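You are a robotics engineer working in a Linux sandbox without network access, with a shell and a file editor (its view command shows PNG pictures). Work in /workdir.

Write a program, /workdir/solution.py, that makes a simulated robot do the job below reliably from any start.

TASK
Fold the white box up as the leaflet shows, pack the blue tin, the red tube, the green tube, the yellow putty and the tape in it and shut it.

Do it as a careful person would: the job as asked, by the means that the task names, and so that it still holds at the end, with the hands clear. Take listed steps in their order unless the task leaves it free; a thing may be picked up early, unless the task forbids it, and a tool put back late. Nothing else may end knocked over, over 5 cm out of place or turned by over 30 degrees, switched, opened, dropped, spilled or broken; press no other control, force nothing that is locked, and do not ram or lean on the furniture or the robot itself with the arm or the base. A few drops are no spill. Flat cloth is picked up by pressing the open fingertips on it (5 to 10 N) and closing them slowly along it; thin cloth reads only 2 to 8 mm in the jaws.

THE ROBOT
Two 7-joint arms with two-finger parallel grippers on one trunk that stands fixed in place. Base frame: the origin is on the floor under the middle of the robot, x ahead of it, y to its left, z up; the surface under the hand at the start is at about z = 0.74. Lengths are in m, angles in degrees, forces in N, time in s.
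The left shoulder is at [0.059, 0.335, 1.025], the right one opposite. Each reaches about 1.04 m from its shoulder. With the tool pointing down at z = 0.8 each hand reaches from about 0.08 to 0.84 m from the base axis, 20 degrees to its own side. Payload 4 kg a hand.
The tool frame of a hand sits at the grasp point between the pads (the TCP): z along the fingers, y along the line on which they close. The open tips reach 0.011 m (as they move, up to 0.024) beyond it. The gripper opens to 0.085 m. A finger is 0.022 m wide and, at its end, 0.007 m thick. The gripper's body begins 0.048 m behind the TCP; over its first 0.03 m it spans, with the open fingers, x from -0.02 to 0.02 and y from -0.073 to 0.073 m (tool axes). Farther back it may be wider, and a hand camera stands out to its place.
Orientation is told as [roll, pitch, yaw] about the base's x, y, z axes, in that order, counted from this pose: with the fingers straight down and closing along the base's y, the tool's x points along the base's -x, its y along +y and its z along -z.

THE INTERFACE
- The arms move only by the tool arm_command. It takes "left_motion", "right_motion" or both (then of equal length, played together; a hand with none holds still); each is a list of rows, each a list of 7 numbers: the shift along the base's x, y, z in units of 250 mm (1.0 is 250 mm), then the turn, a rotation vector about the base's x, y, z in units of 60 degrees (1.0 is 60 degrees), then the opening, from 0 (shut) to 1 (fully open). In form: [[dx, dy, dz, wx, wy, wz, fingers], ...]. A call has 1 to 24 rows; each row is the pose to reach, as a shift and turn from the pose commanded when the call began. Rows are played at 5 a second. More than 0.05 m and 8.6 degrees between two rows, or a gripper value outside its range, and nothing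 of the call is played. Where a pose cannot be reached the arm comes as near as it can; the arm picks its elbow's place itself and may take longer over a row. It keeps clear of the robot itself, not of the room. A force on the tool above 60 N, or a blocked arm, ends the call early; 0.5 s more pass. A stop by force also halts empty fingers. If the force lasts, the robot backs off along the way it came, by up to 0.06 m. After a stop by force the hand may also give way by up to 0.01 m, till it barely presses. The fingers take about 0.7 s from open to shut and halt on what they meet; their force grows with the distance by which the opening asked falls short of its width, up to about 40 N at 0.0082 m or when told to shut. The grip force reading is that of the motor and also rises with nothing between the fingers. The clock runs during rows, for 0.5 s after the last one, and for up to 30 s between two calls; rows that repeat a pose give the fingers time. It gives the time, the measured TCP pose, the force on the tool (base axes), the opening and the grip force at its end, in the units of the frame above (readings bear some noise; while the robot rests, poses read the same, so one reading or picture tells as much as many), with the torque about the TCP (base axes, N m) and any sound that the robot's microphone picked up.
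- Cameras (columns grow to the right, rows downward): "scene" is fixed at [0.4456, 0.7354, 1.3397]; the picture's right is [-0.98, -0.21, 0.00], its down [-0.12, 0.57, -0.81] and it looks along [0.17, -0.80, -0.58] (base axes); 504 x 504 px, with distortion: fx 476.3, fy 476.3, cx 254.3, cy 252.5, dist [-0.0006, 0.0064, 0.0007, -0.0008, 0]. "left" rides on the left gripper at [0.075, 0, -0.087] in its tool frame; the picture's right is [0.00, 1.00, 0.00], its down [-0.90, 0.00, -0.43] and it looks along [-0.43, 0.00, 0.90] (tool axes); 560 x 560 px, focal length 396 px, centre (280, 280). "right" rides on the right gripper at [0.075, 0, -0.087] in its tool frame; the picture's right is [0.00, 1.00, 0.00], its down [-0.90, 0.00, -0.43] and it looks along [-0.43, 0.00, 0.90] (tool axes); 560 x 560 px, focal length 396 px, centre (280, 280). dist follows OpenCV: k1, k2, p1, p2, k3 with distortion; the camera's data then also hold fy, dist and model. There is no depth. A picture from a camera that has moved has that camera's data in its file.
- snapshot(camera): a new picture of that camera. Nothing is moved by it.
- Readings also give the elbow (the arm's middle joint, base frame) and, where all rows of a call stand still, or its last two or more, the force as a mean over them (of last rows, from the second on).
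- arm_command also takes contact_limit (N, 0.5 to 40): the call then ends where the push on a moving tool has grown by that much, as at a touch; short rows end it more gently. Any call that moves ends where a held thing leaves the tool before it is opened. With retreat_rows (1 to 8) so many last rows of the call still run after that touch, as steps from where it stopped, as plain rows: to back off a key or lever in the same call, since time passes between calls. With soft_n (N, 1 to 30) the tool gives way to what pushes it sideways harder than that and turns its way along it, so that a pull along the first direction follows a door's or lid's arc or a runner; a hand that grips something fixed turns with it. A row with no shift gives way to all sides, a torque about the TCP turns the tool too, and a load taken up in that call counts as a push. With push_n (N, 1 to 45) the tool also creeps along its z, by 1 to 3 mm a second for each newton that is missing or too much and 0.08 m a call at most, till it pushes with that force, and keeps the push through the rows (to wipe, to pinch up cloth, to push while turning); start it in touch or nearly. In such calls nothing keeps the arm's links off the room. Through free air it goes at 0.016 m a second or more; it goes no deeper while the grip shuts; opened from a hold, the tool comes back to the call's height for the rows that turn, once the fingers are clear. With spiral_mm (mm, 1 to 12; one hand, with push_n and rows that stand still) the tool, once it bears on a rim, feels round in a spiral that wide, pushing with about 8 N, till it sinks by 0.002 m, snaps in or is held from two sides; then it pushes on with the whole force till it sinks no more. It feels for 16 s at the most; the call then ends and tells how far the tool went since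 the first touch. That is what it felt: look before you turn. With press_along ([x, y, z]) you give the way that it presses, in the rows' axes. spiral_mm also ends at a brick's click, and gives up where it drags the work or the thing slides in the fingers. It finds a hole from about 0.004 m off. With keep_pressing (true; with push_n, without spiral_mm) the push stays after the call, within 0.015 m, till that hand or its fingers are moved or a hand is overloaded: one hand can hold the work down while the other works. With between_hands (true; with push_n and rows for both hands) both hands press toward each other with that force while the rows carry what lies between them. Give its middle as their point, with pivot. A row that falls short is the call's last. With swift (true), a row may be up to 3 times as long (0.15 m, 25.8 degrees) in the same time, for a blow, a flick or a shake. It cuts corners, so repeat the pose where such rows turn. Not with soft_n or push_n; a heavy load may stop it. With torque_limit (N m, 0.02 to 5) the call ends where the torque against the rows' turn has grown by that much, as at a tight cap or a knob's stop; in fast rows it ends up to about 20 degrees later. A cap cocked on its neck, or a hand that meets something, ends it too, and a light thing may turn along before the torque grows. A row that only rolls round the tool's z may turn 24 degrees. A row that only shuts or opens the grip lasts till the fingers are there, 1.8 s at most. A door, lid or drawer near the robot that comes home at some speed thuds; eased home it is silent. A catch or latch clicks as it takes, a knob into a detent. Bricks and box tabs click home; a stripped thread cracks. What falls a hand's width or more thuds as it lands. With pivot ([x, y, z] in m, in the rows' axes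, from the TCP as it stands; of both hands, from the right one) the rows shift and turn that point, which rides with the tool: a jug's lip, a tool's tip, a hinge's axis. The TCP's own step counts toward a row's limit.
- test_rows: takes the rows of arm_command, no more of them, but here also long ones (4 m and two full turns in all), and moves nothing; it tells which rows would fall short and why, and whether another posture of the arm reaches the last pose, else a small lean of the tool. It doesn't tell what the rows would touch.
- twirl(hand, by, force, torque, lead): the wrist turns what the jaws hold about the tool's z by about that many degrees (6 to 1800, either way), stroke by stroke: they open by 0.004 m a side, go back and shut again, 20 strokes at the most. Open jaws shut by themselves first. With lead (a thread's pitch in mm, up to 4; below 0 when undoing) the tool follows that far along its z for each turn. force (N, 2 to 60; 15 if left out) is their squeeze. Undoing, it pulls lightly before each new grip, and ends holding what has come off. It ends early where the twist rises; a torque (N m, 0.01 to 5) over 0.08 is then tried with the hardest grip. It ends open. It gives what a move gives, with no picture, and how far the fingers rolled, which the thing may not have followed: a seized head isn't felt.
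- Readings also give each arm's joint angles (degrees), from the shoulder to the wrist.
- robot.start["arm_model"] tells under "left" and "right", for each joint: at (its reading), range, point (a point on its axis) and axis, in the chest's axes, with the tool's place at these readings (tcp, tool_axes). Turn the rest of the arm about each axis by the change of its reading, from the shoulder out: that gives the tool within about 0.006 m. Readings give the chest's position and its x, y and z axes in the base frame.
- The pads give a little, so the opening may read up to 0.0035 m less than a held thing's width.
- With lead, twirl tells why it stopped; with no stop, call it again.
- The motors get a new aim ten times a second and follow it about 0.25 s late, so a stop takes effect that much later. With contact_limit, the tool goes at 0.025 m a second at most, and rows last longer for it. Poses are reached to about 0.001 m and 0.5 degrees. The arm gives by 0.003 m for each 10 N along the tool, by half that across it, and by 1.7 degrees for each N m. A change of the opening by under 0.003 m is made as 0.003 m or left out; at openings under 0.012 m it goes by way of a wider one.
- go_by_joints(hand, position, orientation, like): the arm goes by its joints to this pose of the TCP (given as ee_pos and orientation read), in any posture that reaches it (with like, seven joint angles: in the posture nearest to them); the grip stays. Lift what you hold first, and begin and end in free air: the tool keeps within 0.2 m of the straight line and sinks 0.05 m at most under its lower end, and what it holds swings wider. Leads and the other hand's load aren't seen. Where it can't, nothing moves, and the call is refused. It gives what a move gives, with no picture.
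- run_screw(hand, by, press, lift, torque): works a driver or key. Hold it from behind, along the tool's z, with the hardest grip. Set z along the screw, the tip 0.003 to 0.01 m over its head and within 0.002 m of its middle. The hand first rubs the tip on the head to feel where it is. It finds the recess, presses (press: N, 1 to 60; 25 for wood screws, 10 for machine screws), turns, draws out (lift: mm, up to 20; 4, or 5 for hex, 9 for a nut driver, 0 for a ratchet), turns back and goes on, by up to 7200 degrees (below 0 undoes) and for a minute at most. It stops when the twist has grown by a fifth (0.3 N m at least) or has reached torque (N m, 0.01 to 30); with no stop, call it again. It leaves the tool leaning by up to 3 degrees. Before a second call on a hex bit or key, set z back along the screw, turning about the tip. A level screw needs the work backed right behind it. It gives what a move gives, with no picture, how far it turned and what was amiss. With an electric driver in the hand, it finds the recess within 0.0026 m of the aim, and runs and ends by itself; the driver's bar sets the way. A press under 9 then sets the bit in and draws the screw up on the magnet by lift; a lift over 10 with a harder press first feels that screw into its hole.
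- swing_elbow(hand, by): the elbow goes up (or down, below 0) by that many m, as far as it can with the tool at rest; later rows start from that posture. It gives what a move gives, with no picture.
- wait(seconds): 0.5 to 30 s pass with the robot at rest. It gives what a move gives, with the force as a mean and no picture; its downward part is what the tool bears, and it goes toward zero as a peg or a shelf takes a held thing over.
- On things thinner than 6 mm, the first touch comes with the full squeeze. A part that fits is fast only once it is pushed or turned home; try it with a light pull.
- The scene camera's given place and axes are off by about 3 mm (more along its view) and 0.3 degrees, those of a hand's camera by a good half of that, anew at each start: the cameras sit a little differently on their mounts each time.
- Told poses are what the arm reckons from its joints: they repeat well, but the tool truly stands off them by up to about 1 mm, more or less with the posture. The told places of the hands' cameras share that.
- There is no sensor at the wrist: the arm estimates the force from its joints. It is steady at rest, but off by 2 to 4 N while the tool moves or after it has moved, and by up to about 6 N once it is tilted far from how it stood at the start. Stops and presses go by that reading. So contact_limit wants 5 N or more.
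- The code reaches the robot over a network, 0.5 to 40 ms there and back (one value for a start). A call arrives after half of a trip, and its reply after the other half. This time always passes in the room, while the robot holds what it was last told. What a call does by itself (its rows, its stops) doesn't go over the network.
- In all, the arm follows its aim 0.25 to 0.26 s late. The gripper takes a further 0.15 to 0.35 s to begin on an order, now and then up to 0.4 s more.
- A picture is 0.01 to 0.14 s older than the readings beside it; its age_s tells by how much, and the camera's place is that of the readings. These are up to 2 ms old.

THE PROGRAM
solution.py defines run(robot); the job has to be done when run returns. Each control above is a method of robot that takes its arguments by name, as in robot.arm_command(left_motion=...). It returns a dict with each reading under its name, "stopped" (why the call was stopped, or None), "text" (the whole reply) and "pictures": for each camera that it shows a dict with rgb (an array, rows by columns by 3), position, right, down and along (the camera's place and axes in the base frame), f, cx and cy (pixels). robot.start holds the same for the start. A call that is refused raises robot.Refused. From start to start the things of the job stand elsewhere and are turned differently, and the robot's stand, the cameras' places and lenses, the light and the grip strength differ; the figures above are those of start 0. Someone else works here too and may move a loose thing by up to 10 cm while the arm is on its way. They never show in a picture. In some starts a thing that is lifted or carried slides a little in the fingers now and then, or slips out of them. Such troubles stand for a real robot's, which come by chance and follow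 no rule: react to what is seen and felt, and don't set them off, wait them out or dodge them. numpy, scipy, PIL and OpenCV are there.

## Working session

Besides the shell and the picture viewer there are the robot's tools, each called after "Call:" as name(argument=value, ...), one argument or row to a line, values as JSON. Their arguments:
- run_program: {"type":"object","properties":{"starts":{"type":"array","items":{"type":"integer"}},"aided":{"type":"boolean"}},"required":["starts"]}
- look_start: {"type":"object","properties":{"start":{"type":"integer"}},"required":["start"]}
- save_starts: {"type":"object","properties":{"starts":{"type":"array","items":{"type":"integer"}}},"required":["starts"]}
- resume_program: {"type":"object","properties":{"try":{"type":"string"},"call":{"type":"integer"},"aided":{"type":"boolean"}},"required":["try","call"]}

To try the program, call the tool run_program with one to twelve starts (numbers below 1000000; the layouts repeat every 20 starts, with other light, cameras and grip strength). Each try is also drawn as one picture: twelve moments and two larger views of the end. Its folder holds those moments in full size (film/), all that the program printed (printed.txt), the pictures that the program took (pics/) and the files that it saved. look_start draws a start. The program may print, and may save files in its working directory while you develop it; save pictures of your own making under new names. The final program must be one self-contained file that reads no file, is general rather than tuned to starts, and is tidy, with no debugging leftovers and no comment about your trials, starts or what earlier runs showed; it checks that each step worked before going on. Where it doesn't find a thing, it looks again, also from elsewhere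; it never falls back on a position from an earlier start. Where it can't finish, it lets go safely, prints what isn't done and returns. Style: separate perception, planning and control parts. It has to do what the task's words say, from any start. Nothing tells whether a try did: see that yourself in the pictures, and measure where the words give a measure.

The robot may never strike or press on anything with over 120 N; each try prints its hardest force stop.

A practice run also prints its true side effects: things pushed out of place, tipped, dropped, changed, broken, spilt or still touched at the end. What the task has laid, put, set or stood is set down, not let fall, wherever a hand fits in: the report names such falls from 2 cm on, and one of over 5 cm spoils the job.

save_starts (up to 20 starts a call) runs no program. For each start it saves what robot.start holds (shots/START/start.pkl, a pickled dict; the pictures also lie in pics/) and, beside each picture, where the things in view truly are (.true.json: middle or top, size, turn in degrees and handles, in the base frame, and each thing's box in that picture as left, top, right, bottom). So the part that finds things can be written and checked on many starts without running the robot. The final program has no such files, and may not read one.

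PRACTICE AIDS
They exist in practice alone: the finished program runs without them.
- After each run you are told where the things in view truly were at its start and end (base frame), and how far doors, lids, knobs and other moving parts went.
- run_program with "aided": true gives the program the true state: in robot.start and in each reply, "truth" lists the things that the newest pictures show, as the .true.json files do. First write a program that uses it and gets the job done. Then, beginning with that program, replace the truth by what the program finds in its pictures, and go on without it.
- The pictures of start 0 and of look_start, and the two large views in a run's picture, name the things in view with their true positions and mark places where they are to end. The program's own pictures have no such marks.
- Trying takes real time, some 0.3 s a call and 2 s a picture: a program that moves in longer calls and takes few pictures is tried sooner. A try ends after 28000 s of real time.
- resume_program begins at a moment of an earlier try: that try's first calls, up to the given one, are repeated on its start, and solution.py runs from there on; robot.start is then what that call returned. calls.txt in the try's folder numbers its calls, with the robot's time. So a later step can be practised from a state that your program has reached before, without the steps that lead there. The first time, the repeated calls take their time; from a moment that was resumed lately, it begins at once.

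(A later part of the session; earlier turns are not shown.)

Call:
run_program(
  starts=[181,182,183,184,186,187,189,191,192,194,195,197],
  aided=true,
)

```text
start 181: the program ran to its end; ended at 1799 s after 1008 calls; force stops 0; side effects: kit tape was dropped, not set down; tape was let fall 5 cm into its place; picture: runs/064_start181/film.png
truly, at the start (base frame, m): white box middle [0.513, 0.052, 0.741], turned -168.0 degrees; blue tin middle [0.683, 0.328, 0.749], turned 40.0 degrees; white box inside top [0.513, 0.05, 0.742], turned -168.0 degrees; red tube middle [0.547, 0.371, 0.748], turned -36.0 degrees; green tube middle [0.505, -0.273, 0.748], turned -3.0 degrees; yellow putty middle [0.683, -0.309, 0.748], turned 63.0 degrees; tape middle [0.753, -0.146, 0.749], turned 70.0 degrees; white box inner wall middle [0.481, 0.202, 0.741], turned to -0.0 degrees (shut 90.0, open 0.0); white box wall top middle [0.487, 0.176, 0.741], turned to -0.0 degrees (shut 90.0, open 0.0); white box front wall middle [0.492, 0.15, 0.741], turned to -0.0 degrees (shut 90.0, open 0.0); white box left front ear middle [0.595, 0.173, 0.741], turned to -0.0 degrees (shut 90.0, open 0.0); white box right front ear middle [0.389, 0.13, 0.741], turned to -0.0 degrees (shut 90.0, open 0.0); white box lid middle [0.553, -0.14, 0.741], turned to 0.0 degrees (shut 90.0, open 0.0); white box right lid wing middle [0.46, -0.163, 0.741], turned to 0.0 degrees (shut 90.0, open 0.0); white box lid flap middle [0.571, -0.229, 0.741], turned to 0.0 degrees (shut 90.0, open 0.0); white box left side middle [0.616, 0.073, 0.741], turned to -0.0 degrees (shut 90.0, open 0.0)
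truly, at the end (base frame, m): white box middle [0.462, 0.087, 0.741], turned -180.0 degrees; white box wall top middle [0.461, 0.16, 0.79], turned to 82.8 degrees (shut 90.0, open 0.0); white box lid middle [0.462, 0.081, 0.791], turned to 91.5 degrees (shut 90.0, open 0.0); white box lid flap middle [0.462, 0.153, 0.772], turned to 88.0 degrees (shut 90.0, open 0.0); white box inner wall middle [0.461, 0.157, 0.767], turned to 96.3 degrees (shut 90.0, open 0.0); white box front wall middle [0.461, 0.163, 0.766], turned to 89.4 degrees (shut 90.0, open 0.0); white box back wall middle [0.462, 0.011, 0.766], turned to 87.4 degrees (shut 90.0, open 0.0); white box left back ear middle [0.517, 0.015, 0.766], turned to 89.4 degrees (shut 90.0, open 0.0); white box left front ear middle [0.514, 0.161, 0.766], turned to 89.6 degrees (shut 90.0, open 0.0); white box left lid wing middle [0.54, 0.085, 0.772], turned to 87.7 degrees (shut 90.0, open 0.0); white box right lid wing middle [0.384, 0.084, 0.772], turned to 87.7 degrees (shut 90.0, open 0.0); white box left side middle [0.543, 0.088, 0.766], turned to 89.0 degrees (shut 90.0, open 0.0); white box right side middle [0.38, 0.087, 0.766], turned to 89.0 degrees (shut 90.0, open 0.0)
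truly, parts that move: white box inner wall turns from 90 (shut) to 0 (open) degrees: -0 at the start, -0 to 123.2 on the way, 96.3 at the end; white box wall top turns from 90 (shut) to 0 (open) degrees: -0 at the start, -2.7 to 85.9 on the way, 82.8 at the end; white box front wall turns from 90 (shut) to 0 (open) degrees: -0 at the start, -1.7 to 90.7 on the way, 89.4 at the end; white box left front ear turns from 90 (shut) to 0 (open) degrees: -0 at the start, -12.1 to 139.1 on the way, 89.6 at the end; white box right front ear turns from 90 (shut) to 0 (open) degrees: -0 at the start, -13.1 to 143.9 on the way, 89.6 at the end; white box lid turns from 90 (shut) to 0 (open) degrees: 0 at the start, -0.8 to 91.5 on the way, 91.5 at the end; white box right lid wing turns from 90 (shut) to 0 (open) degrees: 0 at the start, 0 to 146.6 on the way, 87.7 at the end; white box lid flap turns from 90 (shut) to 0 (open) degrees: 0 at the start, 0 to 104 on the way, 88 at the end

start 182: the program ran to its end; ended at 824 s after 454 calls; force stops 0; side effects: none; picture: runs/064_start182/film.png
truly, at the start (base frame, m): white box middle [0.392, -0.035, 0.741], turned -1.0 degrees; blue tin middle [0.469, 0.357, 0.749], turned -51.0 degrees; white box inside top [0.392, -0.034, 0.742], turned -1.0 degrees; red tube middle [0.319, 0.32, 0.748], turned 2.0 degrees; green tube middle [0.426, -0.308, 0.748], turned 13.0 degrees; yellow putty middle [0.531, -0.31, 0.748], turned 142.0 degrees; tape middle [0.615, -0.345, 0.749], turned 118.0 degrees; white box right lid wing middle [0.49, 0.163, 0.741], turned to 0.0 degrees (shut 90.0, open 0.0); white box lid middle [0.394, 0.16, 0.741], turned to 0.0 degrees (shut 90.0, open 0.0); white box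 back wall middle [0.393, 0.065, 0.741], turned to -0.0 degrees (shut 90.0, open 0.0); white box right back ear middle [0.498, 0.063, 0.741], turned to 0.0 degrees (shut 90.0, open 0.0); white box lid flap middle [0.395, 0.252, 0.741], turned to 0.0 degrees (shut 90.0, open 0.0); white box left lid wing middle [0.298, 0.165, 0.741], turned to 0.0 degrees (shut 90.0, open 0.0); white box right side middle [0.498, -0.036, 0.741], turned to -0.0 degrees (shut 90.0, open 0.0); white box left back ear middle [0.288, 0.066, 0.741], turned to 0.0 degrees (shut 90.0, open 0.0); white box inner wall middle [0.39, -0.189, 0.741], turned to -0.0 degrees (shut 90.0, open 0.0)
truly, at the end (base frame, m): white box middle [0.352, -0.03, 0.741], turned -3.0 degrees; blue tin middle [0.469, 0.357, 0.749], turned -51.0 degrees; white box inside top [0.352, -0.029, 0.742], turned -3.0 degrees; red tube middle [0.32, 0.356, 0.748], turned -1.0 degrees; green tube middle [0.426, -0.308, 0.748], turned 13.0 degrees; yellow putty middle [0.531, -0.31, 0.748], turned 142.0 degrees; tape middle [0.615, -0.345, 0.749], turned 118.0 degrees; white box inner wall middle [0.348, -0.112, 0.791], turned to 71.2 degrees (shut 90.0, open 0.0); white box left back ear middle [0.3, 0.049, 0.767], turned to 82.9 degrees (shut 90.0, open 0.0); white box right back ear middle [0.413, 0.043, 0.767], turned to 82.1 degrees (shut 90.0, open 0.0); white box left side middle [0.27, -0.026, 0.766], turned to 86.1 degrees (shut 90.0, open 0.0); white box wall top middle [0.346, -0.135, 0.782], turned to 42.7 degrees (shut 90.0, open 0.0); white box right side middle [0.435, -0.035, 0.766], turned to 86.8 degrees (shut 90.0, open 0.0); white box left front ear middle [0.294, -0.102, 0.767], turned to 84.8 degrees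 (shut 90.0, open 0.0); white box right front ear middle [0.401, -0.108, 0.767], turned to 85.2 degrees (shut 90.0, open 0.0); white box lid middle [0.363, 0.165, 0.741], turned to -0.0 degrees (shut 90.0, open 0.0)
truly, parts that move: white box right lid wing turns from 90 (shut) to 0 (open) degrees: 0 at the start, 0 to 52.6 on the way, 22.5 at the end; white box lid turns from 90 (shut) to 0 (open) degrees: 0 at the start, -0.9 to 2.7 on the way, -0 at the end; white box back wall turns from 90 (shut) to 0 (open) degrees: -0 at the start, -1.8 to 1.2 on the way, 0 at the end; white box right back ear turns from 90 (shut) to 0 (open) degrees: 0 at the start, -21.1 to 139.9 on the way, 82.1 at the end; white box lid flap turns from 90 (shut) to 0 (open) degrees: 0 at the start, 0 to 54.4 on the way, 15.5 at the end; white box left lid wing turns from 90 (shut) to 0 (open) degrees: 0 at the start, 0 to 63.6 on the way, 34.6 at the end; white box right side turns from 90 (shut) to 0 (open) degrees: -0 at the start, -0 to 144.8 on the way, 86.8 at the end; white box left back ear turns from 90 (shut) to 0 (open) degrees: 0 at the start, -17.2 to 141 on the way, 82.9 at the end

start 183: the program ran to its end; ended at 1792 s after 1019 calls; force stops 0; side effects: none; picture: runs/064_start183/film.png
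truly, at the start (base frame, m): white box middle [0.568, -0.062, 0.741], turned -171.0 degrees; blue tin middle [0.694, 0.313, 0.749], turned 65.0 degrees; white box inside top [0.568, -0.064, 0.742], turned -171.0 degrees; red tube middle [0.543, 0.261, 0.748], turned 30.0 degrees; green tube middle [0.522, -0.398, 0.748], turned 6.0 degrees; yellow putty middle [0.756, -0.193, 0.748], turned 161.0 degrees; tape middle [0.736, -0.429, 0.749], turned -87.0 degrees; white box right lid wing middle [0.505, -0.274, 0.741], turned to 0.0 degrees (shut 90.0, open 0.0); white box right back ear middle [0.48, -0.177, 0.741], turned to 0.0 degrees (shut 90.0, open 0.0); white box lid middle [0.6, -0.255, 0.741], turned to 0.0 degrees (shut 90.0, open 0.0); white box back wall middle [0.584, -0.161, 0.741], turned to -0.0 degrees (shut 90.0, open 0.0); white box lid flap middle [0.614, -0.345, 0.741], turned to 0.0 degrees (shut 90.0, open 0.0); white box right side middle [0.464, -0.079, 0.741], turned to -0.0 degrees (shut 90.0, open 0.0); white box right front ear middle [0.448, 0.021, 0.741], turned to -0.0 degrees (shut 90.0, open 0.0); white box inner wall middle [0.544, 0.09, 0.741], turned to -0.0 degrees (shut 90.0, open 0.0); white box wall top middle [0.548, 0.063, 0.741], turned to -0.0 degrees (shut 90.0, open 0.0)
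truly, at the end (base frame, m): white box middle [0.509, 0.088, 0.741], turned -178.0 degrees; white box wall top middle [0.507, 0.161, 0.79], turned to 82.9 degrees (shut 90.0, open 0.0); white box lid middle [0.509, 0.082, 0.791], turned to 91.4 degrees (shut 90.0, open 0.0); white box lid flap middle [0.507, 0.154, 0.773], turned to 88.1 degrees (shut 90.0, open 0.0); white box inner wall middle [0.507, 0.158, 0.767], turned to 96.2 degrees (shut 90.0, open 0.0); white box front wall middle [0.507, 0.164, 0.766], turned to 89.4 degrees (shut 90.0, open 0.0); white box back wall middle [0.511, 0.011, 0.766], turned to 87.4 degrees (shut 90.0, open 0.0); white box left back ear middle [0.566, 0.017, 0.766], turned to 89.4 degrees (shut 90.0, open 0.0); white box left front ear middle [0.559, 0.162, 0.766], turned to 89.6 degrees (shut 90.0, open 0.0); white box left lid wing middle [0.587, 0.087, 0.773], turned to 87.7 degrees (shut 90.0, open 0.0); white box right lid wing middle [0.431, 0.083, 0.773], turned to 87.9 degrees (shut 90.0, open 0.0); white box left side middle [0.591, 0.09, 0.766], turned to 89.0 degrees (shut 90.0, open 0.0); white box right side middle [0.428, 0.086, 0.766], turned to 89.0 degrees (shut 90.0, open 0.0); cream window mount middle [0.503, 0.493, 0.755], turned -90.0 degrees; frame thumb nut middle [0.706, 0.43, 0.746], turned -90.0 degrees; frame thumb nut middle [0.76, 0.43, 0.746], turned -90.0 degrees
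truly, parts that move: white box right lid wing turns from 90 (shut) to 0 (open) degrees: 0 at the start, 0 to 147.4 on the way, 87.9 at the end; white box right back ear turns from 90 (shut) to 0 (open) degrees: 0 at the start, -13.8 to 151.2 on the way, 89.4 at the end; white box lid turns from 90 (shut) to 0 (open) degrees: 0 at the start, -0.7 to 91.4 on the way, 91.4 at the end; white box back wall turns from 90 (shut) to 0 (open) degrees: -0 at the start, -1.9 to 90.5 on the way, 87.4 at the end; white box lid flap turns from 90 (shut) to 0 (open) degrees: 0 at the start, 0 to 107 on the way, 88.1 at the end; white box right side turns from 90 (shut) to 0 (open) degrees: -0 at the start, -0 to 142.5 on the way, 89 at the end; white box right front ear turns from 90 (shut) to 0 (open) degrees: -0 at the start, -13.9 to 142.9 on the way, 89.6 at the end; white box inner wall turns from 90 (shut) to 0 (open) degrees: -0 at the start, -0 to 123.3 on the way, 96.2 at the end

start 184: the program ran to its end; ended at 1996 s after 1126 calls; force stops 0; side effects: none; picture: runs/064_start184/film.png
truly, at the start (base frame, m): white box middle [0.531, 0.071, 0.741], turned 169.0 degrees; blue tin middle [0.753, 0.139, 0.749], turned -157.0 degrees; white box inside top [0.531, 0.07, 0.742], turned 169.0 degrees; red tube middle [0.448, 0.313, 0.748], turned 5.0 degrees; green tube middle [0.562, -0.258, 0.748], turned -32.0 degrees; yellow putty middle [0.765, 0.004, 0.748], turned -6.0 degrees; tape middle [0.662, -0.24, 0.749], turned -50.0 degrees; white box lid flap middle [0.475, -0.21, 0.741], turned to -0.0 degrees (shut 90.0, open 0.0); white box lid middle [0.493, -0.121, 0.741], turned to -0.0 degrees (shut 90.0, open 0.0); white box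 left lid wing middle [0.587, -0.143, 0.741], turned to 0.0 degrees (shut 90.0, open 0.0); white box right lid wing middle [0.398, -0.105, 0.741], turned to 0.0 degrees (shut 90.0, open 0.0); white box back wall middle [0.512, -0.027, 0.741], turned to -0.0 degrees (shut 90.0, open 0.0); white box left back ear middle [0.615, -0.047, 0.741], turned to 0.0 degrees (shut 90.0, open 0.0); easel upright middle [0.527, -0.415, 0.748], turned -90.0 degrees; white box right back ear middle [0.409, -0.006, 0.741], turned to 0.0 degrees (shut 90.0, open 0.0); white box right front ear middle [0.448, 0.192, 0.741], turned to -0.0 degrees (shut 90.0, open 0.0)
truly, at the end (base frame, m): white box middle [0.465, 0.085, 0.741], turned 178.0 degrees; white box inside top [0.465, 0.083, 0.742], turned 178.0 degrees; white box wall top middle [0.467, 0.158, 0.79], turned to 86.2 degrees (shut 90.0, open 0.0); white box lid middle [0.465, 0.079, 0.79], turned to 91.9 degrees (shut 90.0, open 0.0); white box lid flap middle [0.467, 0.151, 0.771], turned to 87.8 degrees (shut 90.0, open 0.0); white box inner wall middle [0.467, 0.154, 0.766], turned to 92.9 degrees (shut 90.0, open 0.0); white box front wall middle [0.467, 0.161, 0.766], turned to 89.4 degrees (shut 90.0, open 0.0); white box back wall middle [0.463, 0.008, 0.766], turned to 87.6 degrees (shut 90.0, open 0.0); white box left back ear middle [0.518, 0.01, 0.766], turned to 89.8 degrees (shut 90.0, open 0.0); white box left front ear middle [0.52, 0.156, 0.766], turned to 89.6 degrees (shut 90.0, open 0.0); white box left lid wing middle [0.543, 0.08, 0.772], turned to 87.7 degrees (shut 90.0, open 0.0); white box right lid wing middle [0.387, 0.084, 0.772], turned to 87.7 degrees (shut 90.0, open 0.0); white box left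 side middle [0.547, 0.082, 0.766], turned to 89.1 degrees (shut 90.0, open 0.0); white box right side middle [0.384, 0.087, 0.766], turned to 89.1 degrees (shut 90.0, open 0.0)
truly, parts that move: white box lid flap turns from 90 (shut) to 0 (open) degrees: -0 at the start, -0 to 108.5 on the way, 87.8 at the end; white box lid turns from 90 (shut) to 0 (open) degrees: -0 at the start, -1 to 91.9 on the way, 91.9 at the end; white box left lid wing turns from 90 (shut) to 0 (open) degrees: 0 at the start, 0 to 142.8 on the way, 87.7 at the end; white box right lid wing turns from 90 (shut) to 0 (open) degrees: 0 at the start, 0 to 146.9 on the way, 87.7 at the end; white box back wall turns from 90 (shut) to 0 (open) degrees: -0 at the start, -1.9 to 90.5 on the way, 87.6 at the end; white box left back ear turns from 90 (shut) to 0 (open) degrees: 0 at the start, -12.8 to 150.4 on the way, 89.8 at the end; white box right back ear turns from 90 (shut) to 0 (open) degrees: 0 at the start, -17.3 to 153.2 on the way, 89.8 at the end; white box right front ear turns from 90 (shut) to 0 (open) degrees: -0 at the start, -17.3 to 145.3 on the way, 89.6 at the end

start 186: the program ran to its end; ended at 2099 s after 1209 calls; force stops 0; side effects: kit tin was dropped, not set down; kit tape was dropped, not set down; blue tin was let fall 6 cm into its place; tape was let fall 6 cm into its place; picture: runs/064_start186/film.png
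truly, at the start (base frame, m): white box middle [0.415, 0.098, 0.741], turned -170.0 degrees; blue tin middle [0.665, 0.04, 0.749], turned -12.0 degrees; white box inside top [0.415, 0.097, 0.742], turned -170.0 degrees; red tube middle [0.377, 0.305, 0.748], turned -10.0 degrees; green tube middle [0.412, -0.293, 0.748], turned 7.0 degrees; yellow putty middle [0.747, -0.278, 0.748], turned -171.0 degrees; tape middle [0.633, -0.128, 0.749], turned -149.0 degrees; white box lid flap middle [0.465, -0.184, 0.741], turned to 0.0 degrees (shut 90.0, open 0.0); white box lid middle [0.449, -0.094, 0.741], turned to 0.0 degrees (shut 90.0, open 0.0); white box left lid wing middle [0.544, -0.08, 0.741], turned to 0.0 degrees (shut 90.0, open 0.0); white box front wall middle [0.398, 0.197, 0.741], turned to -0.0 degrees (shut 90.0, open 0.0); white box left side middle [0.519, 0.117, 0.741], turned to -0.0 degrees (shut 90.0, open 0.0); white box right lid wing middle [0.355, -0.114, 0.741], turned to 0.0 degrees (shut 90.0, open 0.0); easel upright middle [0.477, -0.415, 0.748], turned -90.0 degrees; white box wall top middle [0.393, 0.224, 0.741], turned to -0.0 degrees (shut 90.0, open 0.0); white box left front ear middle [0.501, 0.217, 0.741], turned to -0.0 degrees (shut 90.0, open 0.0)
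truly, at the end (base frame, m): white box middle [0.41, 0.084, 0.741], turned 180.0 degrees; white box inside top [0.41, 0.083, 0.742], turned 180.0 degrees; white box wall top middle [0.411, 0.157, 0.79], turned to 86.6 degrees (shut 90.0, open 0.0); white box lid middle [0.41, 0.078, 0.79], turned to 92.2 degrees (shut 90.0, open 0.0); white box lid flap middle [0.411, 0.15, 0.77], turned to 87.4 degrees (shut 90.0, open 0.0); white box inner wall middle [0.411, 0.154, 0.766], turned to 92.6 degrees (shut 90.0, open 0.0); white box front wall middle [0.411, 0.16, 0.766], turned to 89.4 degrees (shut 90.0, open 0.0); white box back wall middle [0.41, 0.008, 0.766], turned to 87.4 degrees (shut 90.0, open 0.0); white box left back ear middle [0.465, 0.011, 0.766], turned to 89.4 degrees (shut 90.0, open 0.0); white box left front ear middle [0.463, 0.157, 0.766], turned to 89.6 degrees (shut 90.0, open 0.0); white box left lid wing middle [0.488, 0.081, 0.771], turned to 87.7 degrees (shut 90.0, open 0.0); white box right lid wing middle [0.333, 0.082, 0.771], turned to 88.7 degrees (shut 90.0, open 0.0); white box left side middle [0.492, 0.084, 0.766], turned to 89.2 degrees (shut 90.0, open 0.0); white box right side middle [0.329, 0.085, 0.766], turned to 89.1 degrees (shut 90.0, open 0.0)
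truly, parts that move: white box lid flap turns from 90 (shut) to 0 (open) degrees: 0 at the start, 0 to 106.4 on the way, 87.4 at the end; white box lid turns from 90 (shut) to 0 (open) degrees: 0 at the start, -1.1 to 92.2 on the way, 92.2 at the end; white box left lid wing turns from 90 (shut) to 0 (open) degrees: 0 at the start, 0 to 144 on the way, 87.7 at the end; white box front wall turns from 90 (shut) to 0 (open) degrees: -0 at the start, -1.8 to 90.8 on the way, 89.4 at the end; white box left side turns from 90 (shut) to 0 (open) degrees: -0 at the start, -0 to 142.3 on the way, 89.2 at the end; white box right lid wing turns from 90 (shut) to 0 (open) degrees: 0 at the start, 0 to 149.2 on the way, 88.7 at the end; white box wall top turns from 90 (shut) to 0 (open) degrees: -0 at the start, -3 to 91.3 on the way, 86.6 at the end; white box left front ear turns from 90 (shut) to 0 (open) degrees: -0 at the start, -13.5 to 140.6 on the way, 89.6 at the end

start 187: the program ran to its end; ended at 1957 s after 1124 calls; force stops 0; side effects: kit tin was dropped, not set down; blue tin was let fall 5 cm into its place; picture: runs/064_start187/film.png
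truly, at the start (base frame, m): white box middle [0.566, 0.066, 0.741], turned 174.0 degrees; blue tin middle [0.626, 0.359, 0.749], turned -180.0 degrees; white box inside top [0.566, 0.065, 0.742], turned 174.0 degrees; red tube middle [0.496, 0.27, 0.748], turned 5.0 degrees; green tube middle [0.512, -0.267, 0.748], turned -4.0 degrees; yellow putty middle [0.511, -0.348, 0.748], turned 46.0 degrees; tape middle [0.772, -0.142, 0.749], turned 73.0 degrees; white box inner wall middle [0.583, 0.219, 0.741], turned to -0.0 degrees (shut 90.0, open 0.0); white box wall top middle [0.58, 0.192, 0.741], turned to -0.0 degrees (shut 90.0, open 0.0); white box front wall middle [0.577, 0.166, 0.741], turned to -0.0 degrees (shut 90.0, open 0.0); white box right front ear middle [0.473, 0.179, 0.741], turned to -0.0 degrees (shut 90.0, open 0.0); frame thumb nut middle [0.598, 0.43, 0.746], turned -90.0 degrees; frame thumb nut middle [0.652, 0.43, 0.746], turned -90.0 degrees; white box left front ear middle [0.682, 0.155, 0.741], turned to -0.0 degrees (shut 90.0, open 0.0); white box lid flap middle [0.533, -0.219, 0.741], turned to 0.0 degrees (shut 90.0, open 0.0); frame thumb nut middle [0.706, 0.43, 0.746], turned -90.0 degrees
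truly, at the end (base frame, m): white box middle [0.508, 0.089, 0.741], turned -179.0 degrees; white box inside top [0.508, 0.087, 0.742], turned -179.0 degrees; white box wall top middle [0.508, 0.162, 0.79], turned to 79.8 degrees (shut 90.0, open 0.0); white box lid middle [0.508, 0.082, 0.791], turned to 91.7 degrees (shut 90.0, open 0.0); white box lid flap middle [0.508, 0.154, 0.772], turned to 87.9 degrees (shut 90.0, open 0.0); white box inner wall middle [0.508, 0.158, 0.767], turned to 99.3 degrees (shut 90.0, open 0.0); white box front wall middle [0.507, 0.164, 0.766], turned to 89.5 degrees (shut 90.0, open 0.0); white box back wall middle [0.509, 0.012, 0.766], turned to 87.4 degrees (shut 90.0, open 0.0); white box left back ear middle [0.564, 0.016, 0.766], turned to 89.4 degrees (shut 90.0, open 0.0); white box left front ear middle [0.56, 0.162, 0.766], turned to 89.6 degrees (shut 90.0, open 0.0); white box left lid wing middle [0.586, 0.087, 0.772], turned to 87.7 degrees (shut 90.0, open 0.0); white box right lid wing middle [0.431, 0.085, 0.772], turned to 88.8 degrees (shut 90.0, open 0.0); white box left side middle [0.59, 0.09, 0.766], turned to 89.1 degrees (shut 90.0, open 0.0); white box right side middle [0.427, 0.088, 0.766], turned to 89.1 degrees (shut 90.0, open 0.0); frame thumb nut middle [0.598, 0.43, 0.746], turned -90.0 degrees; frame thumb nut middle [0.652, 0.43, 0.746], turned -90.0 degrees
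truly, parts that move: white box inner wall turns from 90 (shut) to 0 (open) degrees: -0 at the start, -0 to 122.8 on the way, 99.3 at the end; white box wall top turns from 90 (shut) to 0 (open) degrees: -0 at the start, -4.2 to 87.6 on the way, 79.8 at the end; white box front wall turns from 90 (shut) to 0 (open) degrees: -0 at the start, -2.7 to 90.7 on the way, 89.5 at the end; white box right front ear turns from 90 (shut) to 0 (open) degrees: -0 at the start, -12.8 to 143.4 on the way, 89.6 at the end; white box left front ear turns from 90 (shut) to 0 (open) degrees: -0 at the start, -14.8 to 139.1 on the way, 89.6 at the end; white box lid flap turns from 90 (shut) to 0 (open) degrees: 0 at the start, 0 to 108.4 on the way, 87.9 at the end; white box right lid wing turns from 90 (shut) to 0 (open) degrees: 0 at the start, 0 to 149 on the way, 88.8 at the end; white box lid turns from 90 (shut) to 0 (open) degrees: 0 at the start, -0.8 to 91.7 on the way, 91.7 at the end

start 189: the program ran to its end; ended at 1787 s after 1015 calls; force stops 0; side effects: none; picture: runs/064_start189/film.png
truly, at the start (base frame, m): white box middle [0.435, 0.039, 0.741], turned -179.0 degrees; blue tin middle [0.528, 0.34, 0.749], turned 142.0 degrees; white box inside top [0.435, 0.037, 0.742], turned -179.0 degrees; red tube middle [0.368, 0.287, 0.748], turned 13.0 degrees; green tube middle [0.438, -0.324, 0.748], turned 13.0 degrees; yellow putty middle [0.602, -0.139, 0.748], turned 39.0 degrees; tape middle [0.603, -0.275, 0.749], turned 103.0 degrees; white box lid flap middle [0.441, -0.248, 0.741], turned to 0.0 degrees (shut 90.0, open 0.0); white box inner wall middle [0.432, 0.192, 0.741], turned to -0.0 degrees (shut 90.0, open 0.0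); white box wall top middle [0.433, 0.166, 0.741], turned to -0.0 degrees (shut 90.0, open 0.0); white box left front ear middle [0.539, 0.142, 0.741], turned to -0.0 degrees (shut 90.0, open 0.0); white box lid middle [0.439, -0.157, 0.741], turned to 0.0 degrees (shut 90.0, open 0.0); white box front wall middle [0.433, 0.139, 0.741], turned to -0.0 degrees (shut 90.0, open 0.0); white box left lid wing middle [0.535, -0.158, 0.741], turned to 0.0 degrees (shut 90.0, open 0.0); white box right lid wing middle [0.343, -0.162, 0.741], turned to 0.0 degrees (shut 90.0, open 0.0); white box right front ear middle [0.328, 0.138, 0.741], turned to -0.0 degrees (shut 90.0, open 0.0)
truly, at the end (base frame, m): white box middle [0.381, 0.083, 0.741], turned -179.0 degrees; white box inside top [0.381, 0.082, 0.742], turned -179.0 degrees; white box wall top middle [0.379, 0.157, 0.79], turned to 86.6 degrees (shut 90.0, open 0.0); white box lid middle [0.381, 0.077, 0.79], turned to 92.0 degrees (shut 90.0, open 0.0); white box lid flap middle [0.379, 0.149, 0.771], turned to 87.6 degrees (shut 90.0, open 0.0); white box inner wall middle [0.379, 0.153, 0.766], turned to 92.5 degrees (shut 90.0, open 0.0); white box front wall middle [0.379, 0.159, 0.766], turned to 89.4 degrees (shut 90.0, open 0.0); white box back wall middle [0.383, 0.007, 0.766], turned to 87.4 degrees (shut 90.0, open 0.0); white box left back ear middle [0.437, 0.012, 0.765], turned to 89.4 degrees (shut 90.0, open 0.0); white box left front ear middle [0.431, 0.158, 0.766], turned to 89.6 degrees (shut 90.0, open 0.0); white box left lid wing middle [0.459, 0.082, 0.772], turned to 87.8 degrees (shut 90.0, open 0.0); white box left side middle [0.462, 0.085, 0.766], turned to 89.6 degrees (shut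 90.0, open 0.0); white box right side middle [0.299, 0.082, 0.766], turned to 89.1 degrees (shut 90.0, open 0.0); box leaflet middle [0.769, 0.047, 0.873], turned -93.0 degrees
truly, parts that move: white box lid flap turns from 90 (shut) to 0 (open) degrees: 0 at the start, 0 to 107.4 on the way, 87.6 at the end; white box inner wall turns from 90 (shut) to 0 (open) degrees: -0 at the start, -0 to 123.4 on the way, 92.5 at the end; white box wall top turns from 90 (shut) to 0 (open) degrees: -0 at the start, -4.3 to 90.2 on the way, 86.6 at the end; white box left front ear turns from 90 (shut) to 0 (open) degrees: -0 at the start, -14 to 141.3 on the way, 89.6 at the end; white box lid turns from 90 (shut) to 0 (open) degrees: 0 at the start, -1 to 92 on the way, 92 at the end; white box front wall turns from 90 (shut) to 0 (open) degrees: -0 at the start, -2.6 to 90.8 on the way, 89.4 at the end; white box left lid wing turns from 90 (shut) to 0 (open) degrees: 0 at the start, 0 to 140.7 on the way, 87.8 at the end; white box right lid wing turns from 90 (shut) to 0 (open) degrees: 0 at the start, 0 to 146.9 on the way, 87.7 at the end

start 191: the program ran to its end; ended at 1989 s after 1183 calls; force stops 0; side effects: blue tin was let fall 4 cm into its place; picture: runs/064_start191/film.png
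truly, at the start (base frame, m): white box middle [0.557, -0.008, 0.741], turned 179.0 degrees; blue tin middle [0.444, 0.359, 0.749], turned 71.0 degrees; white box inside top [0.557, -0.009, 0.742], turned 179.0 degrees; red tube middle [0.549, 0.207, 0.748], turned -21.0 degrees; green tube middle [0.531, -0.379, 0.748], turned -6.0 degrees; yellow putty middle [0.736, -0.324, 0.748], turned 80.0 degrees; tape middle [0.725, -0.13, 0.749], turned -3.0 degrees; white box inner wall middle [0.561, 0.146, 0.741], turned to -0.0 degrees (shut 90.0, open 0.0); white box wall top middle [0.56, 0.119, 0.741], turned to -0.0 degrees (shut 90.0, open 0.0); white box right front ear middle [0.454, 0.096, 0.741], turned to -0.0 degrees (shut 90.0, open 0.0); white box right lid wing middle [0.456, -0.204, 0.741], turned to 0.0 degrees (shut 90.0, open 0.0); white box lid middle [0.552, -0.203, 0.741], turned to 0.0 degrees (shut 90.0, open 0.0); white box front wall middle [0.559, 0.092, 0.741], turned to -0.0 degrees (shut 90.0, open 0.0); white box lid flap middle [0.55, -0.295, 0.741], turned to 0.0 degrees (shut 90.0, open 0.0); white box back wall middle [0.555, -0.108, 0.741], turned to -0.0 degrees (shut 90.0, open 0.0); white box right back ear middle [0.449, -0.105, 0.741], turned to 0.0 degrees (shut 90.0, open 0.0)
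truly, at the end (base frame, m): white box middle [0.459, 0.081, 0.741], turned -180.0 degrees; blue tin middle [0.434, 0.237, 0.765], turned -22.0 degrees; white box inside top [0.459, 0.079, 0.742], turned -180.0 degrees; red tube middle [0.439, 0.064, 0.75], turned 1.0 degrees; green tube middle [0.438, 0.026, 0.75], turned 1.0 degrees; yellow putty middle [0.509, 0.041, 0.751], turned -180.0 degrees; tape middle [0.507, 0.101, 0.751], turned -144.0 degrees; white box lid flap middle [0.461, -0.167, 0.85], turned to 52.8 degrees (shut 90.0, open 0.0); white box left lid wing middle [0.539, -0.094, 0.815], turned to 84.8 degrees (shut 90.0, open 0.0); white box lid middle [0.46, -0.101, 0.797], turned to -0.9 degrees (shut 90.0, open 0.0); white box right lid wing middle [0.383, -0.095, 0.815], turned to 88.3 degrees (shut 90.0, open 0.0); white box wall top middle [0.459, 0.154, 0.79], turned to 86.5 degrees (shut 90.0, open 0.0); white box inner wall middle [0.459, 0.151, 0.766], turned to 92.7 degrees (shut 90.0, open 0.0); white box front wall middle [0.459, 0.157, 0.766], turned to 89.4 degrees (shut 90.0, open 0.0); white box left front ear middle [0.511, 0.154, 0.766], turned to 89.6 degrees (shut 90.0, open 0.0); white box right side middle [0.378, 0.08, 0.766], turned to 89.0 degrees (shut 90.0, open 0.0)
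truly, parts that move: white box inner wall turns from 90 (shut) to 0 (open) degrees: -0 at the start, -0 to 123.7 on the way, 92.7 at the end; white box wall top turns from 90 (shut) to 0 (open) degrees: -0 at the start, -3 to 90.3 on the way, 86.5 at the end; white box right front ear turns from 90 (shut) to 0 (open) degrees: -0 at the start, -17.4 to 142.8 on the way, 89.6 at the end; white box right lid wing turns from 90 (shut) to 0 (open) degrees: 0 at the start, 0 to 147.9 on the way, 88.3 at the end; white box lid turns from 90 (shut) to 0 (open) degrees: 0 at the start, -1 to 2.7 on the way, -0.9 at the end; white box front wall turns from 90 (shut) to 0 (open) degrees: -0 at the start, -1.7 to 90.8 on the way, 89.4 at the end; white box lid flap turns from 90 (shut) to 0 (open) degrees: 0 at the start, 0 to 105.4 on the way, 52.8 at the end; white box back wall turns from 90 (shut) to 0 (open) degrees: -0 at the start, -1.7 to 90.5 on the way, 28.4 at the end

start 192: the program ran to its end; ended at 2315 s after 1344 calls; force stops 0; side effects: kit green was dropped, not set down; green tube was let fall 6 cm into its place; picture: runs/064_start192/film.png
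truly, at the start (base frame, m): white box middle [0.611, -0.001, 0.741], turned 150.0 degrees; blue tin middle [0.67, 0.273, 0.749], turned -171.0 degrees; white box inside top [0.61, -0.003, 0.742], turned 150.0 degrees; red tube middle [0.517, 0.154, 0.748], turned 13.0 degrees; green tube middle [0.567, -0.352, 0.748], turned 19.0 degrees; yellow putty middle [0.67, -0.228, 0.748], turned 57.0 degrees; tape middle [0.77, -0.19, 0.749], turned -126.0 degrees; white box right front ear middle [0.571, 0.14, 0.741], turned to -0.0 degrees (shut 90.0, open 0.0); white box right side middle [0.52, 0.051, 0.741], turned to -0.0 degrees (shut 90.0, open 0.0); white box lid middle [0.514, -0.171, 0.741], turned to 0.0 degrees (shut 90.0, open 0.0); white box lid flap middle [0.468, -0.25, 0.741], turned to 0.0 degrees (shut 90.0, open 0.0); white box front wall middle [0.661, 0.085, 0.741], turned to -0.0 degrees (shut 90.0, open 0.0); white box wall top middle [0.675, 0.109, 0.741], turned to -0.0 degrees (shut 90.0, open 0.0); white box inner wall middle [0.688, 0.132, 0.741], turned to -0.0 degrees (shut 90.0, open 0.0); white box left lid wing middle [0.595, -0.221, 0.741], turned to 0.0 degrees (shut 90.0, open 0.0); white box right lid wing middle [0.429, -0.126, 0.741], turned to 0.0 degrees (shut 90.0, open 0.0)
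truly, at the end (base frame, m): white box middle [0.512, 0.083, 0.741], turned -180.0 degrees; white box inside top [0.512, 0.081, 0.742], turned -180.0 degrees; white box wall top middle [0.511, 0.156, 0.79], turned to 83.4 degrees (shut 90.0, open 0.0); white box lid middle [0.512, 0.077, 0.791], turned to 91.5 degrees (shut 90.0, open 0.0); white box lid flap middle [0.511, 0.149, 0.772], turned to 88.1 degrees (shut 90.0, open 0.0); white box inner wall middle [0.511, 0.153, 0.767], turned to 95.7 degrees (shut 90.0, open 0.0); white box front wall middle [0.511, 0.159, 0.766], turned to 89.4 degrees (shut 90.0, open 0.0); white box back wall middle [0.512, 0.006, 0.766], turned to 87.5 degrees (shut 90.0, open 0.0); white box left back ear middle [0.567, 0.01, 0.766], turned to 89.4 degrees (shut 90.0, open 0.0); white box left front ear middle [0.564, 0.156, 0.766], turned to 89.6 degrees (shut 90.0, open 0.0); white box left lid wing middle [0.59, 0.08, 0.772], turned to 87.7 degrees (shut 90.0, open 0.0); white box right lid wing middle [0.434, 0.08, 0.772], turned to 87.9 degrees (shut 90.0, open 0.0); white box left side middle [0.593, 0.083, 0.766], turned to 89.1 degrees (shut 90.0, open 0.0); white box right side middle [0.43, 0.083, 0.766], turned to 89.1 degrees (shut 90.0, open 0.0); frame thumb nut middle [0.598, 0.43, 0.746], turned -90.0 degrees; frame thumb nut middle [0.652, 0.43, 0.746], turned -90.0 degrees
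truly, parts that move: white box right front ear turns from 90 (shut) to 0 (open) degrees: -0 at the start, -14.5 to 141.1 on the way, 89.6 at the end; white box right side turns from 90 (shut) to 0 (open) degrees: -0 at the start, -0 to 142.8 on the way, 89.1 at the end; white box lid turns from 90 (shut) to 0 (open) degrees: 0 at the start, -1.2 to 91.5 on the way, 91.5 at the end; white box lid flap turns from 90 (shut) to 0 (open) degrees: 0 at the start, 0 to 105.6 on the way, 88.1 at the end; white box front wall turns from 90 (shut) to 0 (open) degrees: -0 at the start, -1.8 to 90.7 on the way, 89.4 at the end; white box wall top turns from 90 (shut) to 0 (open) degrees: -0 at the start, -3.3 to 86.1 on the way, 83.4 at the end; white box inner wall turns from 90 (shut) to 0 (open) degrees: -0 at the start, -0 to 123 on the way, 95.7 at the end; white box left lid wing turns from 90 (shut) to 0 (open) degrees: 0 at the start, 0 to 143.9 on the way, 87.7 at the end

start 194: the program ran to its end; ended at 1672 s after 946 calls; force stops 0; side effects: tape was let fall 5 cm into its place; picture: runs/064_start194/film.png
truly, at the start (base frame, m): white box middle [0.505, 0.094, 0.741], turned 133.0 degrees; blue tin middle [0.373, 0.259, 0.749], turned 163.0 degrees; white box inside top [0.504, 0.093, 0.742], turned 133.0 degrees; red tube middle [0.537, 0.378, 0.748], turned -18.0 degrees; green tube middle [0.508, -0.301, 0.748], turned 15.0 degrees; yellow putty middle [0.692, -0.235, 0.748], turned 8.0 degrees; tape middle [0.41, -0.211, 0.749], turned 95.0 degrees; white box right front ear middle [0.508, 0.241, 0.741], turned to -0.0 degrees (shut 90.0, open 0.0); white box right side middle [0.433, 0.171, 0.741], turned to 0.0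 degrees (shut 90.0, open 0.0); white box front wall middle [0.578, 0.162, 0.741], turned to -0.0 degrees (shut 90.0, open 0.0); white box wall top middle [0.598, 0.181, 0.741], turned to -0.0 degrees (shut 90.0, open 0.0); white box inner wall middle [0.618, 0.199, 0.741], turned to -0.0 degrees (shut 90.0, open 0.0); white box left lid wing middle [0.425, -0.112, 0.741], turned to 0.0 degrees (shut 90.0, open 0.0); white box left back ear middle [0.504, -0.051, 0.741], turned to 0.0 degrees (shut 90.0, open 0.0); white box right back ear middle [0.361, 0.104, 0.741], turned to 0.0 degrees (shut 90.0, open 0.0); white box left side middle [0.577, 0.017, 0.741], turned to -0.0 degrees (shut 90.0, open 0.0)
truly, at the end (base frame, m): white box middle [0.411, 0.09, 0.741], turned -180.0 degrees; white box inside top [0.411, 0.089, 0.742], turned -180.0 degrees; white box wall top middle [0.411, 0.163, 0.79], turned to 86.4 degrees (shut 90.0, open 0.0); white box lid middle [0.411, 0.084, 0.791], turned to 91.6 degrees (shut 90.0, open 0.0); white box lid flap middle [0.411, 0.156, 0.772], turned to 88.0 degrees (shut 90.0, open 0.0); white box inner wall middle [0.411, 0.16, 0.766], turned to 92.7 degrees (shut 90.0, open 0.0); white box front wall middle [0.411, 0.166, 0.766], turned to 89.4 degrees (shut 90.0, open 0.0); white box back wall middle [0.411, 0.013, 0.766], turned to 87.6 degrees (shut 90.0, open 0.0); white box left back ear middle [0.467, 0.017, 0.766], turned to 89.7 degrees (shut 90.0, open 0.0); white box left front ear middle [0.464, 0.163, 0.766], turned to 89.6 degrees (shut 90.0, open 0.0); white box left lid wing middle [0.489, 0.087, 0.772], turned to 87.7 degrees (shut 90.0, open 0.0); white box right lid wing middle [0.334, 0.087, 0.772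], turned to 88.7 degrees (shut 90.0, open 0.0); white box left side middle [0.493, 0.09, 0.766], turned to 89.1 degrees (shut 90.0, open 0.0); white box right side middle [0.33, 0.09, 0.766], turned to 89.1 degrees (shut 90.0, open 0.0)
truly, parts that move: white box right front ear turns from 90 (shut) to 0 (open) degrees: -0 at the start, -13.7 to 142.8 on the way, 89.6 at the end; white box right side turns from 90 (shut) to 0 (open) degrees: 0 at the start, 0 to 142.4 on the way, 89.1 at the end; white box front wall turns from 90 (shut) to 0 (open) degrees: -0 at the start, -1.8 to 90.8 on the way, 89.4 at the end; white box wall top turns from 90 (shut) to 0 (open) degrees: -0 at the start, -3.2 to 90.2 on the way, 86.4 at the end; white box inner wall turns from 90 (shut) to 0 (open) degrees: -0 at the start, -0 to 123.2 on the way, 92.7 at the end; white box left lid wing turns from 90 (shut) to 0 (open) degrees: 0 at the start, 0 to 142.9 on the way, 87.7 at the end; white box left back ear turns from 90 (shut) to 0 (open) degrees: 0 at the start, -16.5 to 150.7 on the way, 89.7 at the end; white box right back ear turns from 90 (shut) to 0 (open) degrees: 0 at the start, -13.7 to 152.9 on the way, 89.4 at the end

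start 195: the program ran to its end; ended at 1592 s after 882 calls; force stops 0; side effects: none; picture: runs/064_start195/film.png
truly, at the start (base frame, m): white box middle [0.675, 0.008, 0.741], turned 143.0 degrees; blue tin middle [0.672, 0.226, 0.749], turned 132.0 degrees; white box inside top [0.674, 0.007, 0.742], turned 143.0 degrees; red tube middle [0.556, 0.215, 0.748], turned -19.0 degrees; green tube middle [0.544, -0.317, 0.748], turned 8.0 degrees; yellow putty middle [0.646, -0.398, 0.748], turned -97.0 degrees; tape middle [0.739, -0.224, 0.749], turned -85.0 degrees; white box right side middle [0.591, 0.072, 0.741], turned to -0.0 degrees (shut 90.0, open 0.0); white box right front ear middle [0.652, 0.153, 0.741], turned to -0.0 degrees (shut 90.0, open 0.0); white box right back ear middle [0.531, -0.007, 0.741], turned to 0.0 degrees (shut 90.0, open 0.0); white box lid flap middle [0.502, -0.22, 0.741], turned to 0.0 degrees (shut 90.0, open 0.0); white box front wall middle [0.735, 0.088, 0.741], turned to -0.0 degrees (shut 90.0, open 0.0); white box wall top middle [0.752, 0.11, 0.741], turned to -0.0 degrees (shut 90.0, open 0.0); white box lid middle [0.557, -0.148, 0.741], turned to 0.0 degrees (shut 90.0, open 0.0); white box back wall middle [0.615, -0.071, 0.741], turned to -0.0 degrees (shut 90.0, open 0.0); frame thumb nut middle [0.598, 0.38, 0.746], turned -90.0 degrees
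truly, at the end (base frame, m): white box middle [0.512, 0.092, 0.741], turned -177.0 degrees; white box inside top [0.512, 0.091, 0.742], turned -177.0 degrees; white box wall top middle [0.509, 0.165, 0.79], turned to 82.2 degrees (shut 90.0, open 0.0); white box lid middle [0.513, 0.086, 0.791], turned to 91.6 degrees (shut 90.0, open 0.0); white box lid flap middle [0.509, 0.158, 0.772], turned to 87.9 degrees (shut 90.0, open 0.0); white box inner wall middle [0.509, 0.162, 0.767], turned to 96.9 degrees (shut 90.0, open 0.0); white box front wall middle [0.509, 0.168, 0.766], turned to 89.5 degrees (shut 90.0, open 0.0); white box back wall middle [0.516, 0.015, 0.766], turned to 87.4 degrees (shut 90.0, open 0.0); white box left back ear middle [0.571, 0.022, 0.766], turned to 89.5 degrees (shut 90.0, open 0.0); white box left front ear middle [0.561, 0.167, 0.766], turned to 89.6 degrees (shut 90.0, open 0.0); white box left lid wing middle [0.59, 0.093, 0.772], turned to 87.7 degrees (shut 90.0, open 0.0); white box right lid wing middle [0.435, 0.086, 0.772], turned to 89.4 degrees (shut 90.0, open 0.0); white box left side middle [0.594, 0.096, 0.766], turned to 89.1 degrees (shut 90.0, open 0.0); white box right side middle [0.432, 0.088, 0.766], turned to 91.5 degrees (shut 90.0, open 0.0); frame thumb nut middle [0.598, 0.38, 0.746], turned -90.0 degrees; frame thumb nut middle [0.652, 0.38, 0.746], turned -90.0 degrees
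truly, parts that move: white box right side turns from 90 (shut) to 0 (open) degrees: -0 at the start, -0 to 142.9 on the way, 91.5 at the end; white box right front ear turns from 90 (shut) to 0 (open) degrees: -0 at the start, -14.8 to 143.4 on the way, 89.6 at the end; white box right back ear turns from 90 (shut) to 0 (open) degrees: 0 at the start, -14.8 to 153.8 on the way, 89.5 at the end; white box lid flap turns from 90 (shut) to 0 (open) degrees: 0 at the start, 0 to 108.6 on the way, 87.9 at the end; white box front wall turns from 90 (shut) to 0 (open) degrees: -0 at the start, -2.3 to 91.3 on the way, 89.5 at the end; white box wall top turns from 90 (shut) to 0 (open) degrees: -0 at the start, -3.8 to 86.6 on the way, 82.2 at the end; white box lid turns from 90 (shut) to 0 (open) degrees: 0 at the start, -1 to 91.6 on the way, 91.6 at the end; white box back wall turns from 90 (shut) to 0 (open) degrees: -0 at the start, -1.6 to 90.5 on the way, 87.4 at the end

start 197: the program ran to its end; ended at 2057 s after 1182 calls; force stops 0; side effects: red tube was let fall 4 cm into its place; picture: runs/064_start197/film.png
truly, at the start (base frame, m): white box middle [0.536, 0.03, 0.741], turned -163.0 degrees; blue tin middle [0.723, 0.297, 0.749], turned 109.0 degrees; white box inside top [0.537, 0.028, 0.742], turned -163.0 degrees; red tube middle [0.551, 0.289, 0.748], turned -3.0 degrees; green tube middle [0.56, -0.368, 0.748], turned 8.0 degrees; yellow putty middle [0.75, -0.231, 0.748], turned 96.0 degrees; tape middle [0.772, -0.11, 0.749], turned -129.0 degrees; white box lid flap middle [0.618, -0.245, 0.741], turned to 0.0 degrees (shut 90.0, open 0.0); white box right lid wing middle [0.501, -0.188, 0.741], turned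 to 0.0 degrees (shut 90.0, open 0.0); white box inner wall middle [0.493, 0.177, 0.741], turned to -0.0 degrees (shut 90.0, open 0.0); white box wall top middle [0.5, 0.151, 0.741], turned to -0.0 degrees (shut 90.0, open 0.0); white box lid middle [0.592, -0.158, 0.741], turned to 0.0 degrees (shut 90.0, open 0.0); white box front wall middle [0.508, 0.125, 0.741], turned to -0.0 degrees (shut 90.0, open 0.0); white box left front ear middle [0.608, 0.157, 0.741], turned to -0.0 degrees (shut 90.0, open 0.0); white box right front ear middle [0.406, 0.097, 0.741], turned to -0.0 degrees (shut 90.0, open 0.0); white box left lid wing middle [0.685, -0.134, 0.741], turned to 0.0 degrees (shut 90.0, open 0.0)
truly, at the end (base frame, m): white box middle [0.458, 0.074, 0.741], turned -179.0 degrees; blue tin middle [0.44, 0.108, 0.751], turned 1.0 degrees; white box inside top [0.458, 0.072, 0.742], turned -179.0 degrees; red tube middle [0.438, 0.065, 0.75], turned 1.0 degrees; green tube middle [0.439, 0.019, 0.75], turned 0.0 degrees; yellow putty middle [0.529, -0.218, 0.748], turned 57.0 degrees; tape middle [0.509, 0.095, 0.751], turned -41.0 degrees; white box lid flap middle [0.461, -0.168, 0.859], turned to 54.4 degrees (shut 90.0, open 0.0); white box left lid wing middle [0.539, -0.097, 0.82], turned to 85.9 degrees (shut 90.0, open 0.0); white box lid middle [0.46, -0.105, 0.803], turned to -0.8 degrees (shut 90.0, open 0.0); white box right lid wing middle [0.382, -0.099, 0.82], turned to 89.2 degrees (shut 90.0, open 0.0); white box wall top middle [0.457, 0.147, 0.79], turned to 87.4 degrees (shut 90.0, open 0.0); white box inner wall middle [0.457, 0.144, 0.766], turned to 91.7 degrees (shut 90.0, open 0.0); white box front wall middle [0.457, 0.15,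 0.766], turned to 89.4 degrees (shut 90.0, open 0.0); white box left front ear middle [0.509, 0.147, 0.766], turned to 89.6 degrees (shut 90.0, open 0.0); white box right side middle [0.376, 0.073, 0.766], turned to 89.1 degrees (shut 90.0, open 0.0)
truly, parts that move: white box lid flap turns from 90 (shut) to 0 (open) degrees: 0 at the start, 0 to 107.9 on the way, 54.4 at the end; white box right lid wing turns from 90 (shut) to 0 (open) degrees: 0 at the start, 0 to 149.3 on the way, 89.2 at the end; white box inner wall turns from 90 (shut) to 0 (open) degrees: -0 at the start, -0 to 123 on the way, 91.7 at the end; white box wall top turns from 90 (shut) to 0 (open) degrees: -0 at the start, -4.1 to 90.7 on the way, 87.4 at the end; white box lid turns from 90 (shut) to 0 (open) degrees: 0 at the start, -0.9 to 2.8 on the way, -0.8 at the end; white box front wall turns from 90 (shut) to 0 (open) degrees: -0 at the start, -2.6 to 91.3 on the way, 89.4 at the end; white box left front ear turns from 90 (shut) to 0 (open) degrees: -0 at the start, -14.8 to 139.1 on the way, 89.6 at the end; white box right front ear turns from 90 (shut) to 0 (open) degrees: -0 at the start, -14.3 to 143.6 on the way, 89.6 at the end
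```

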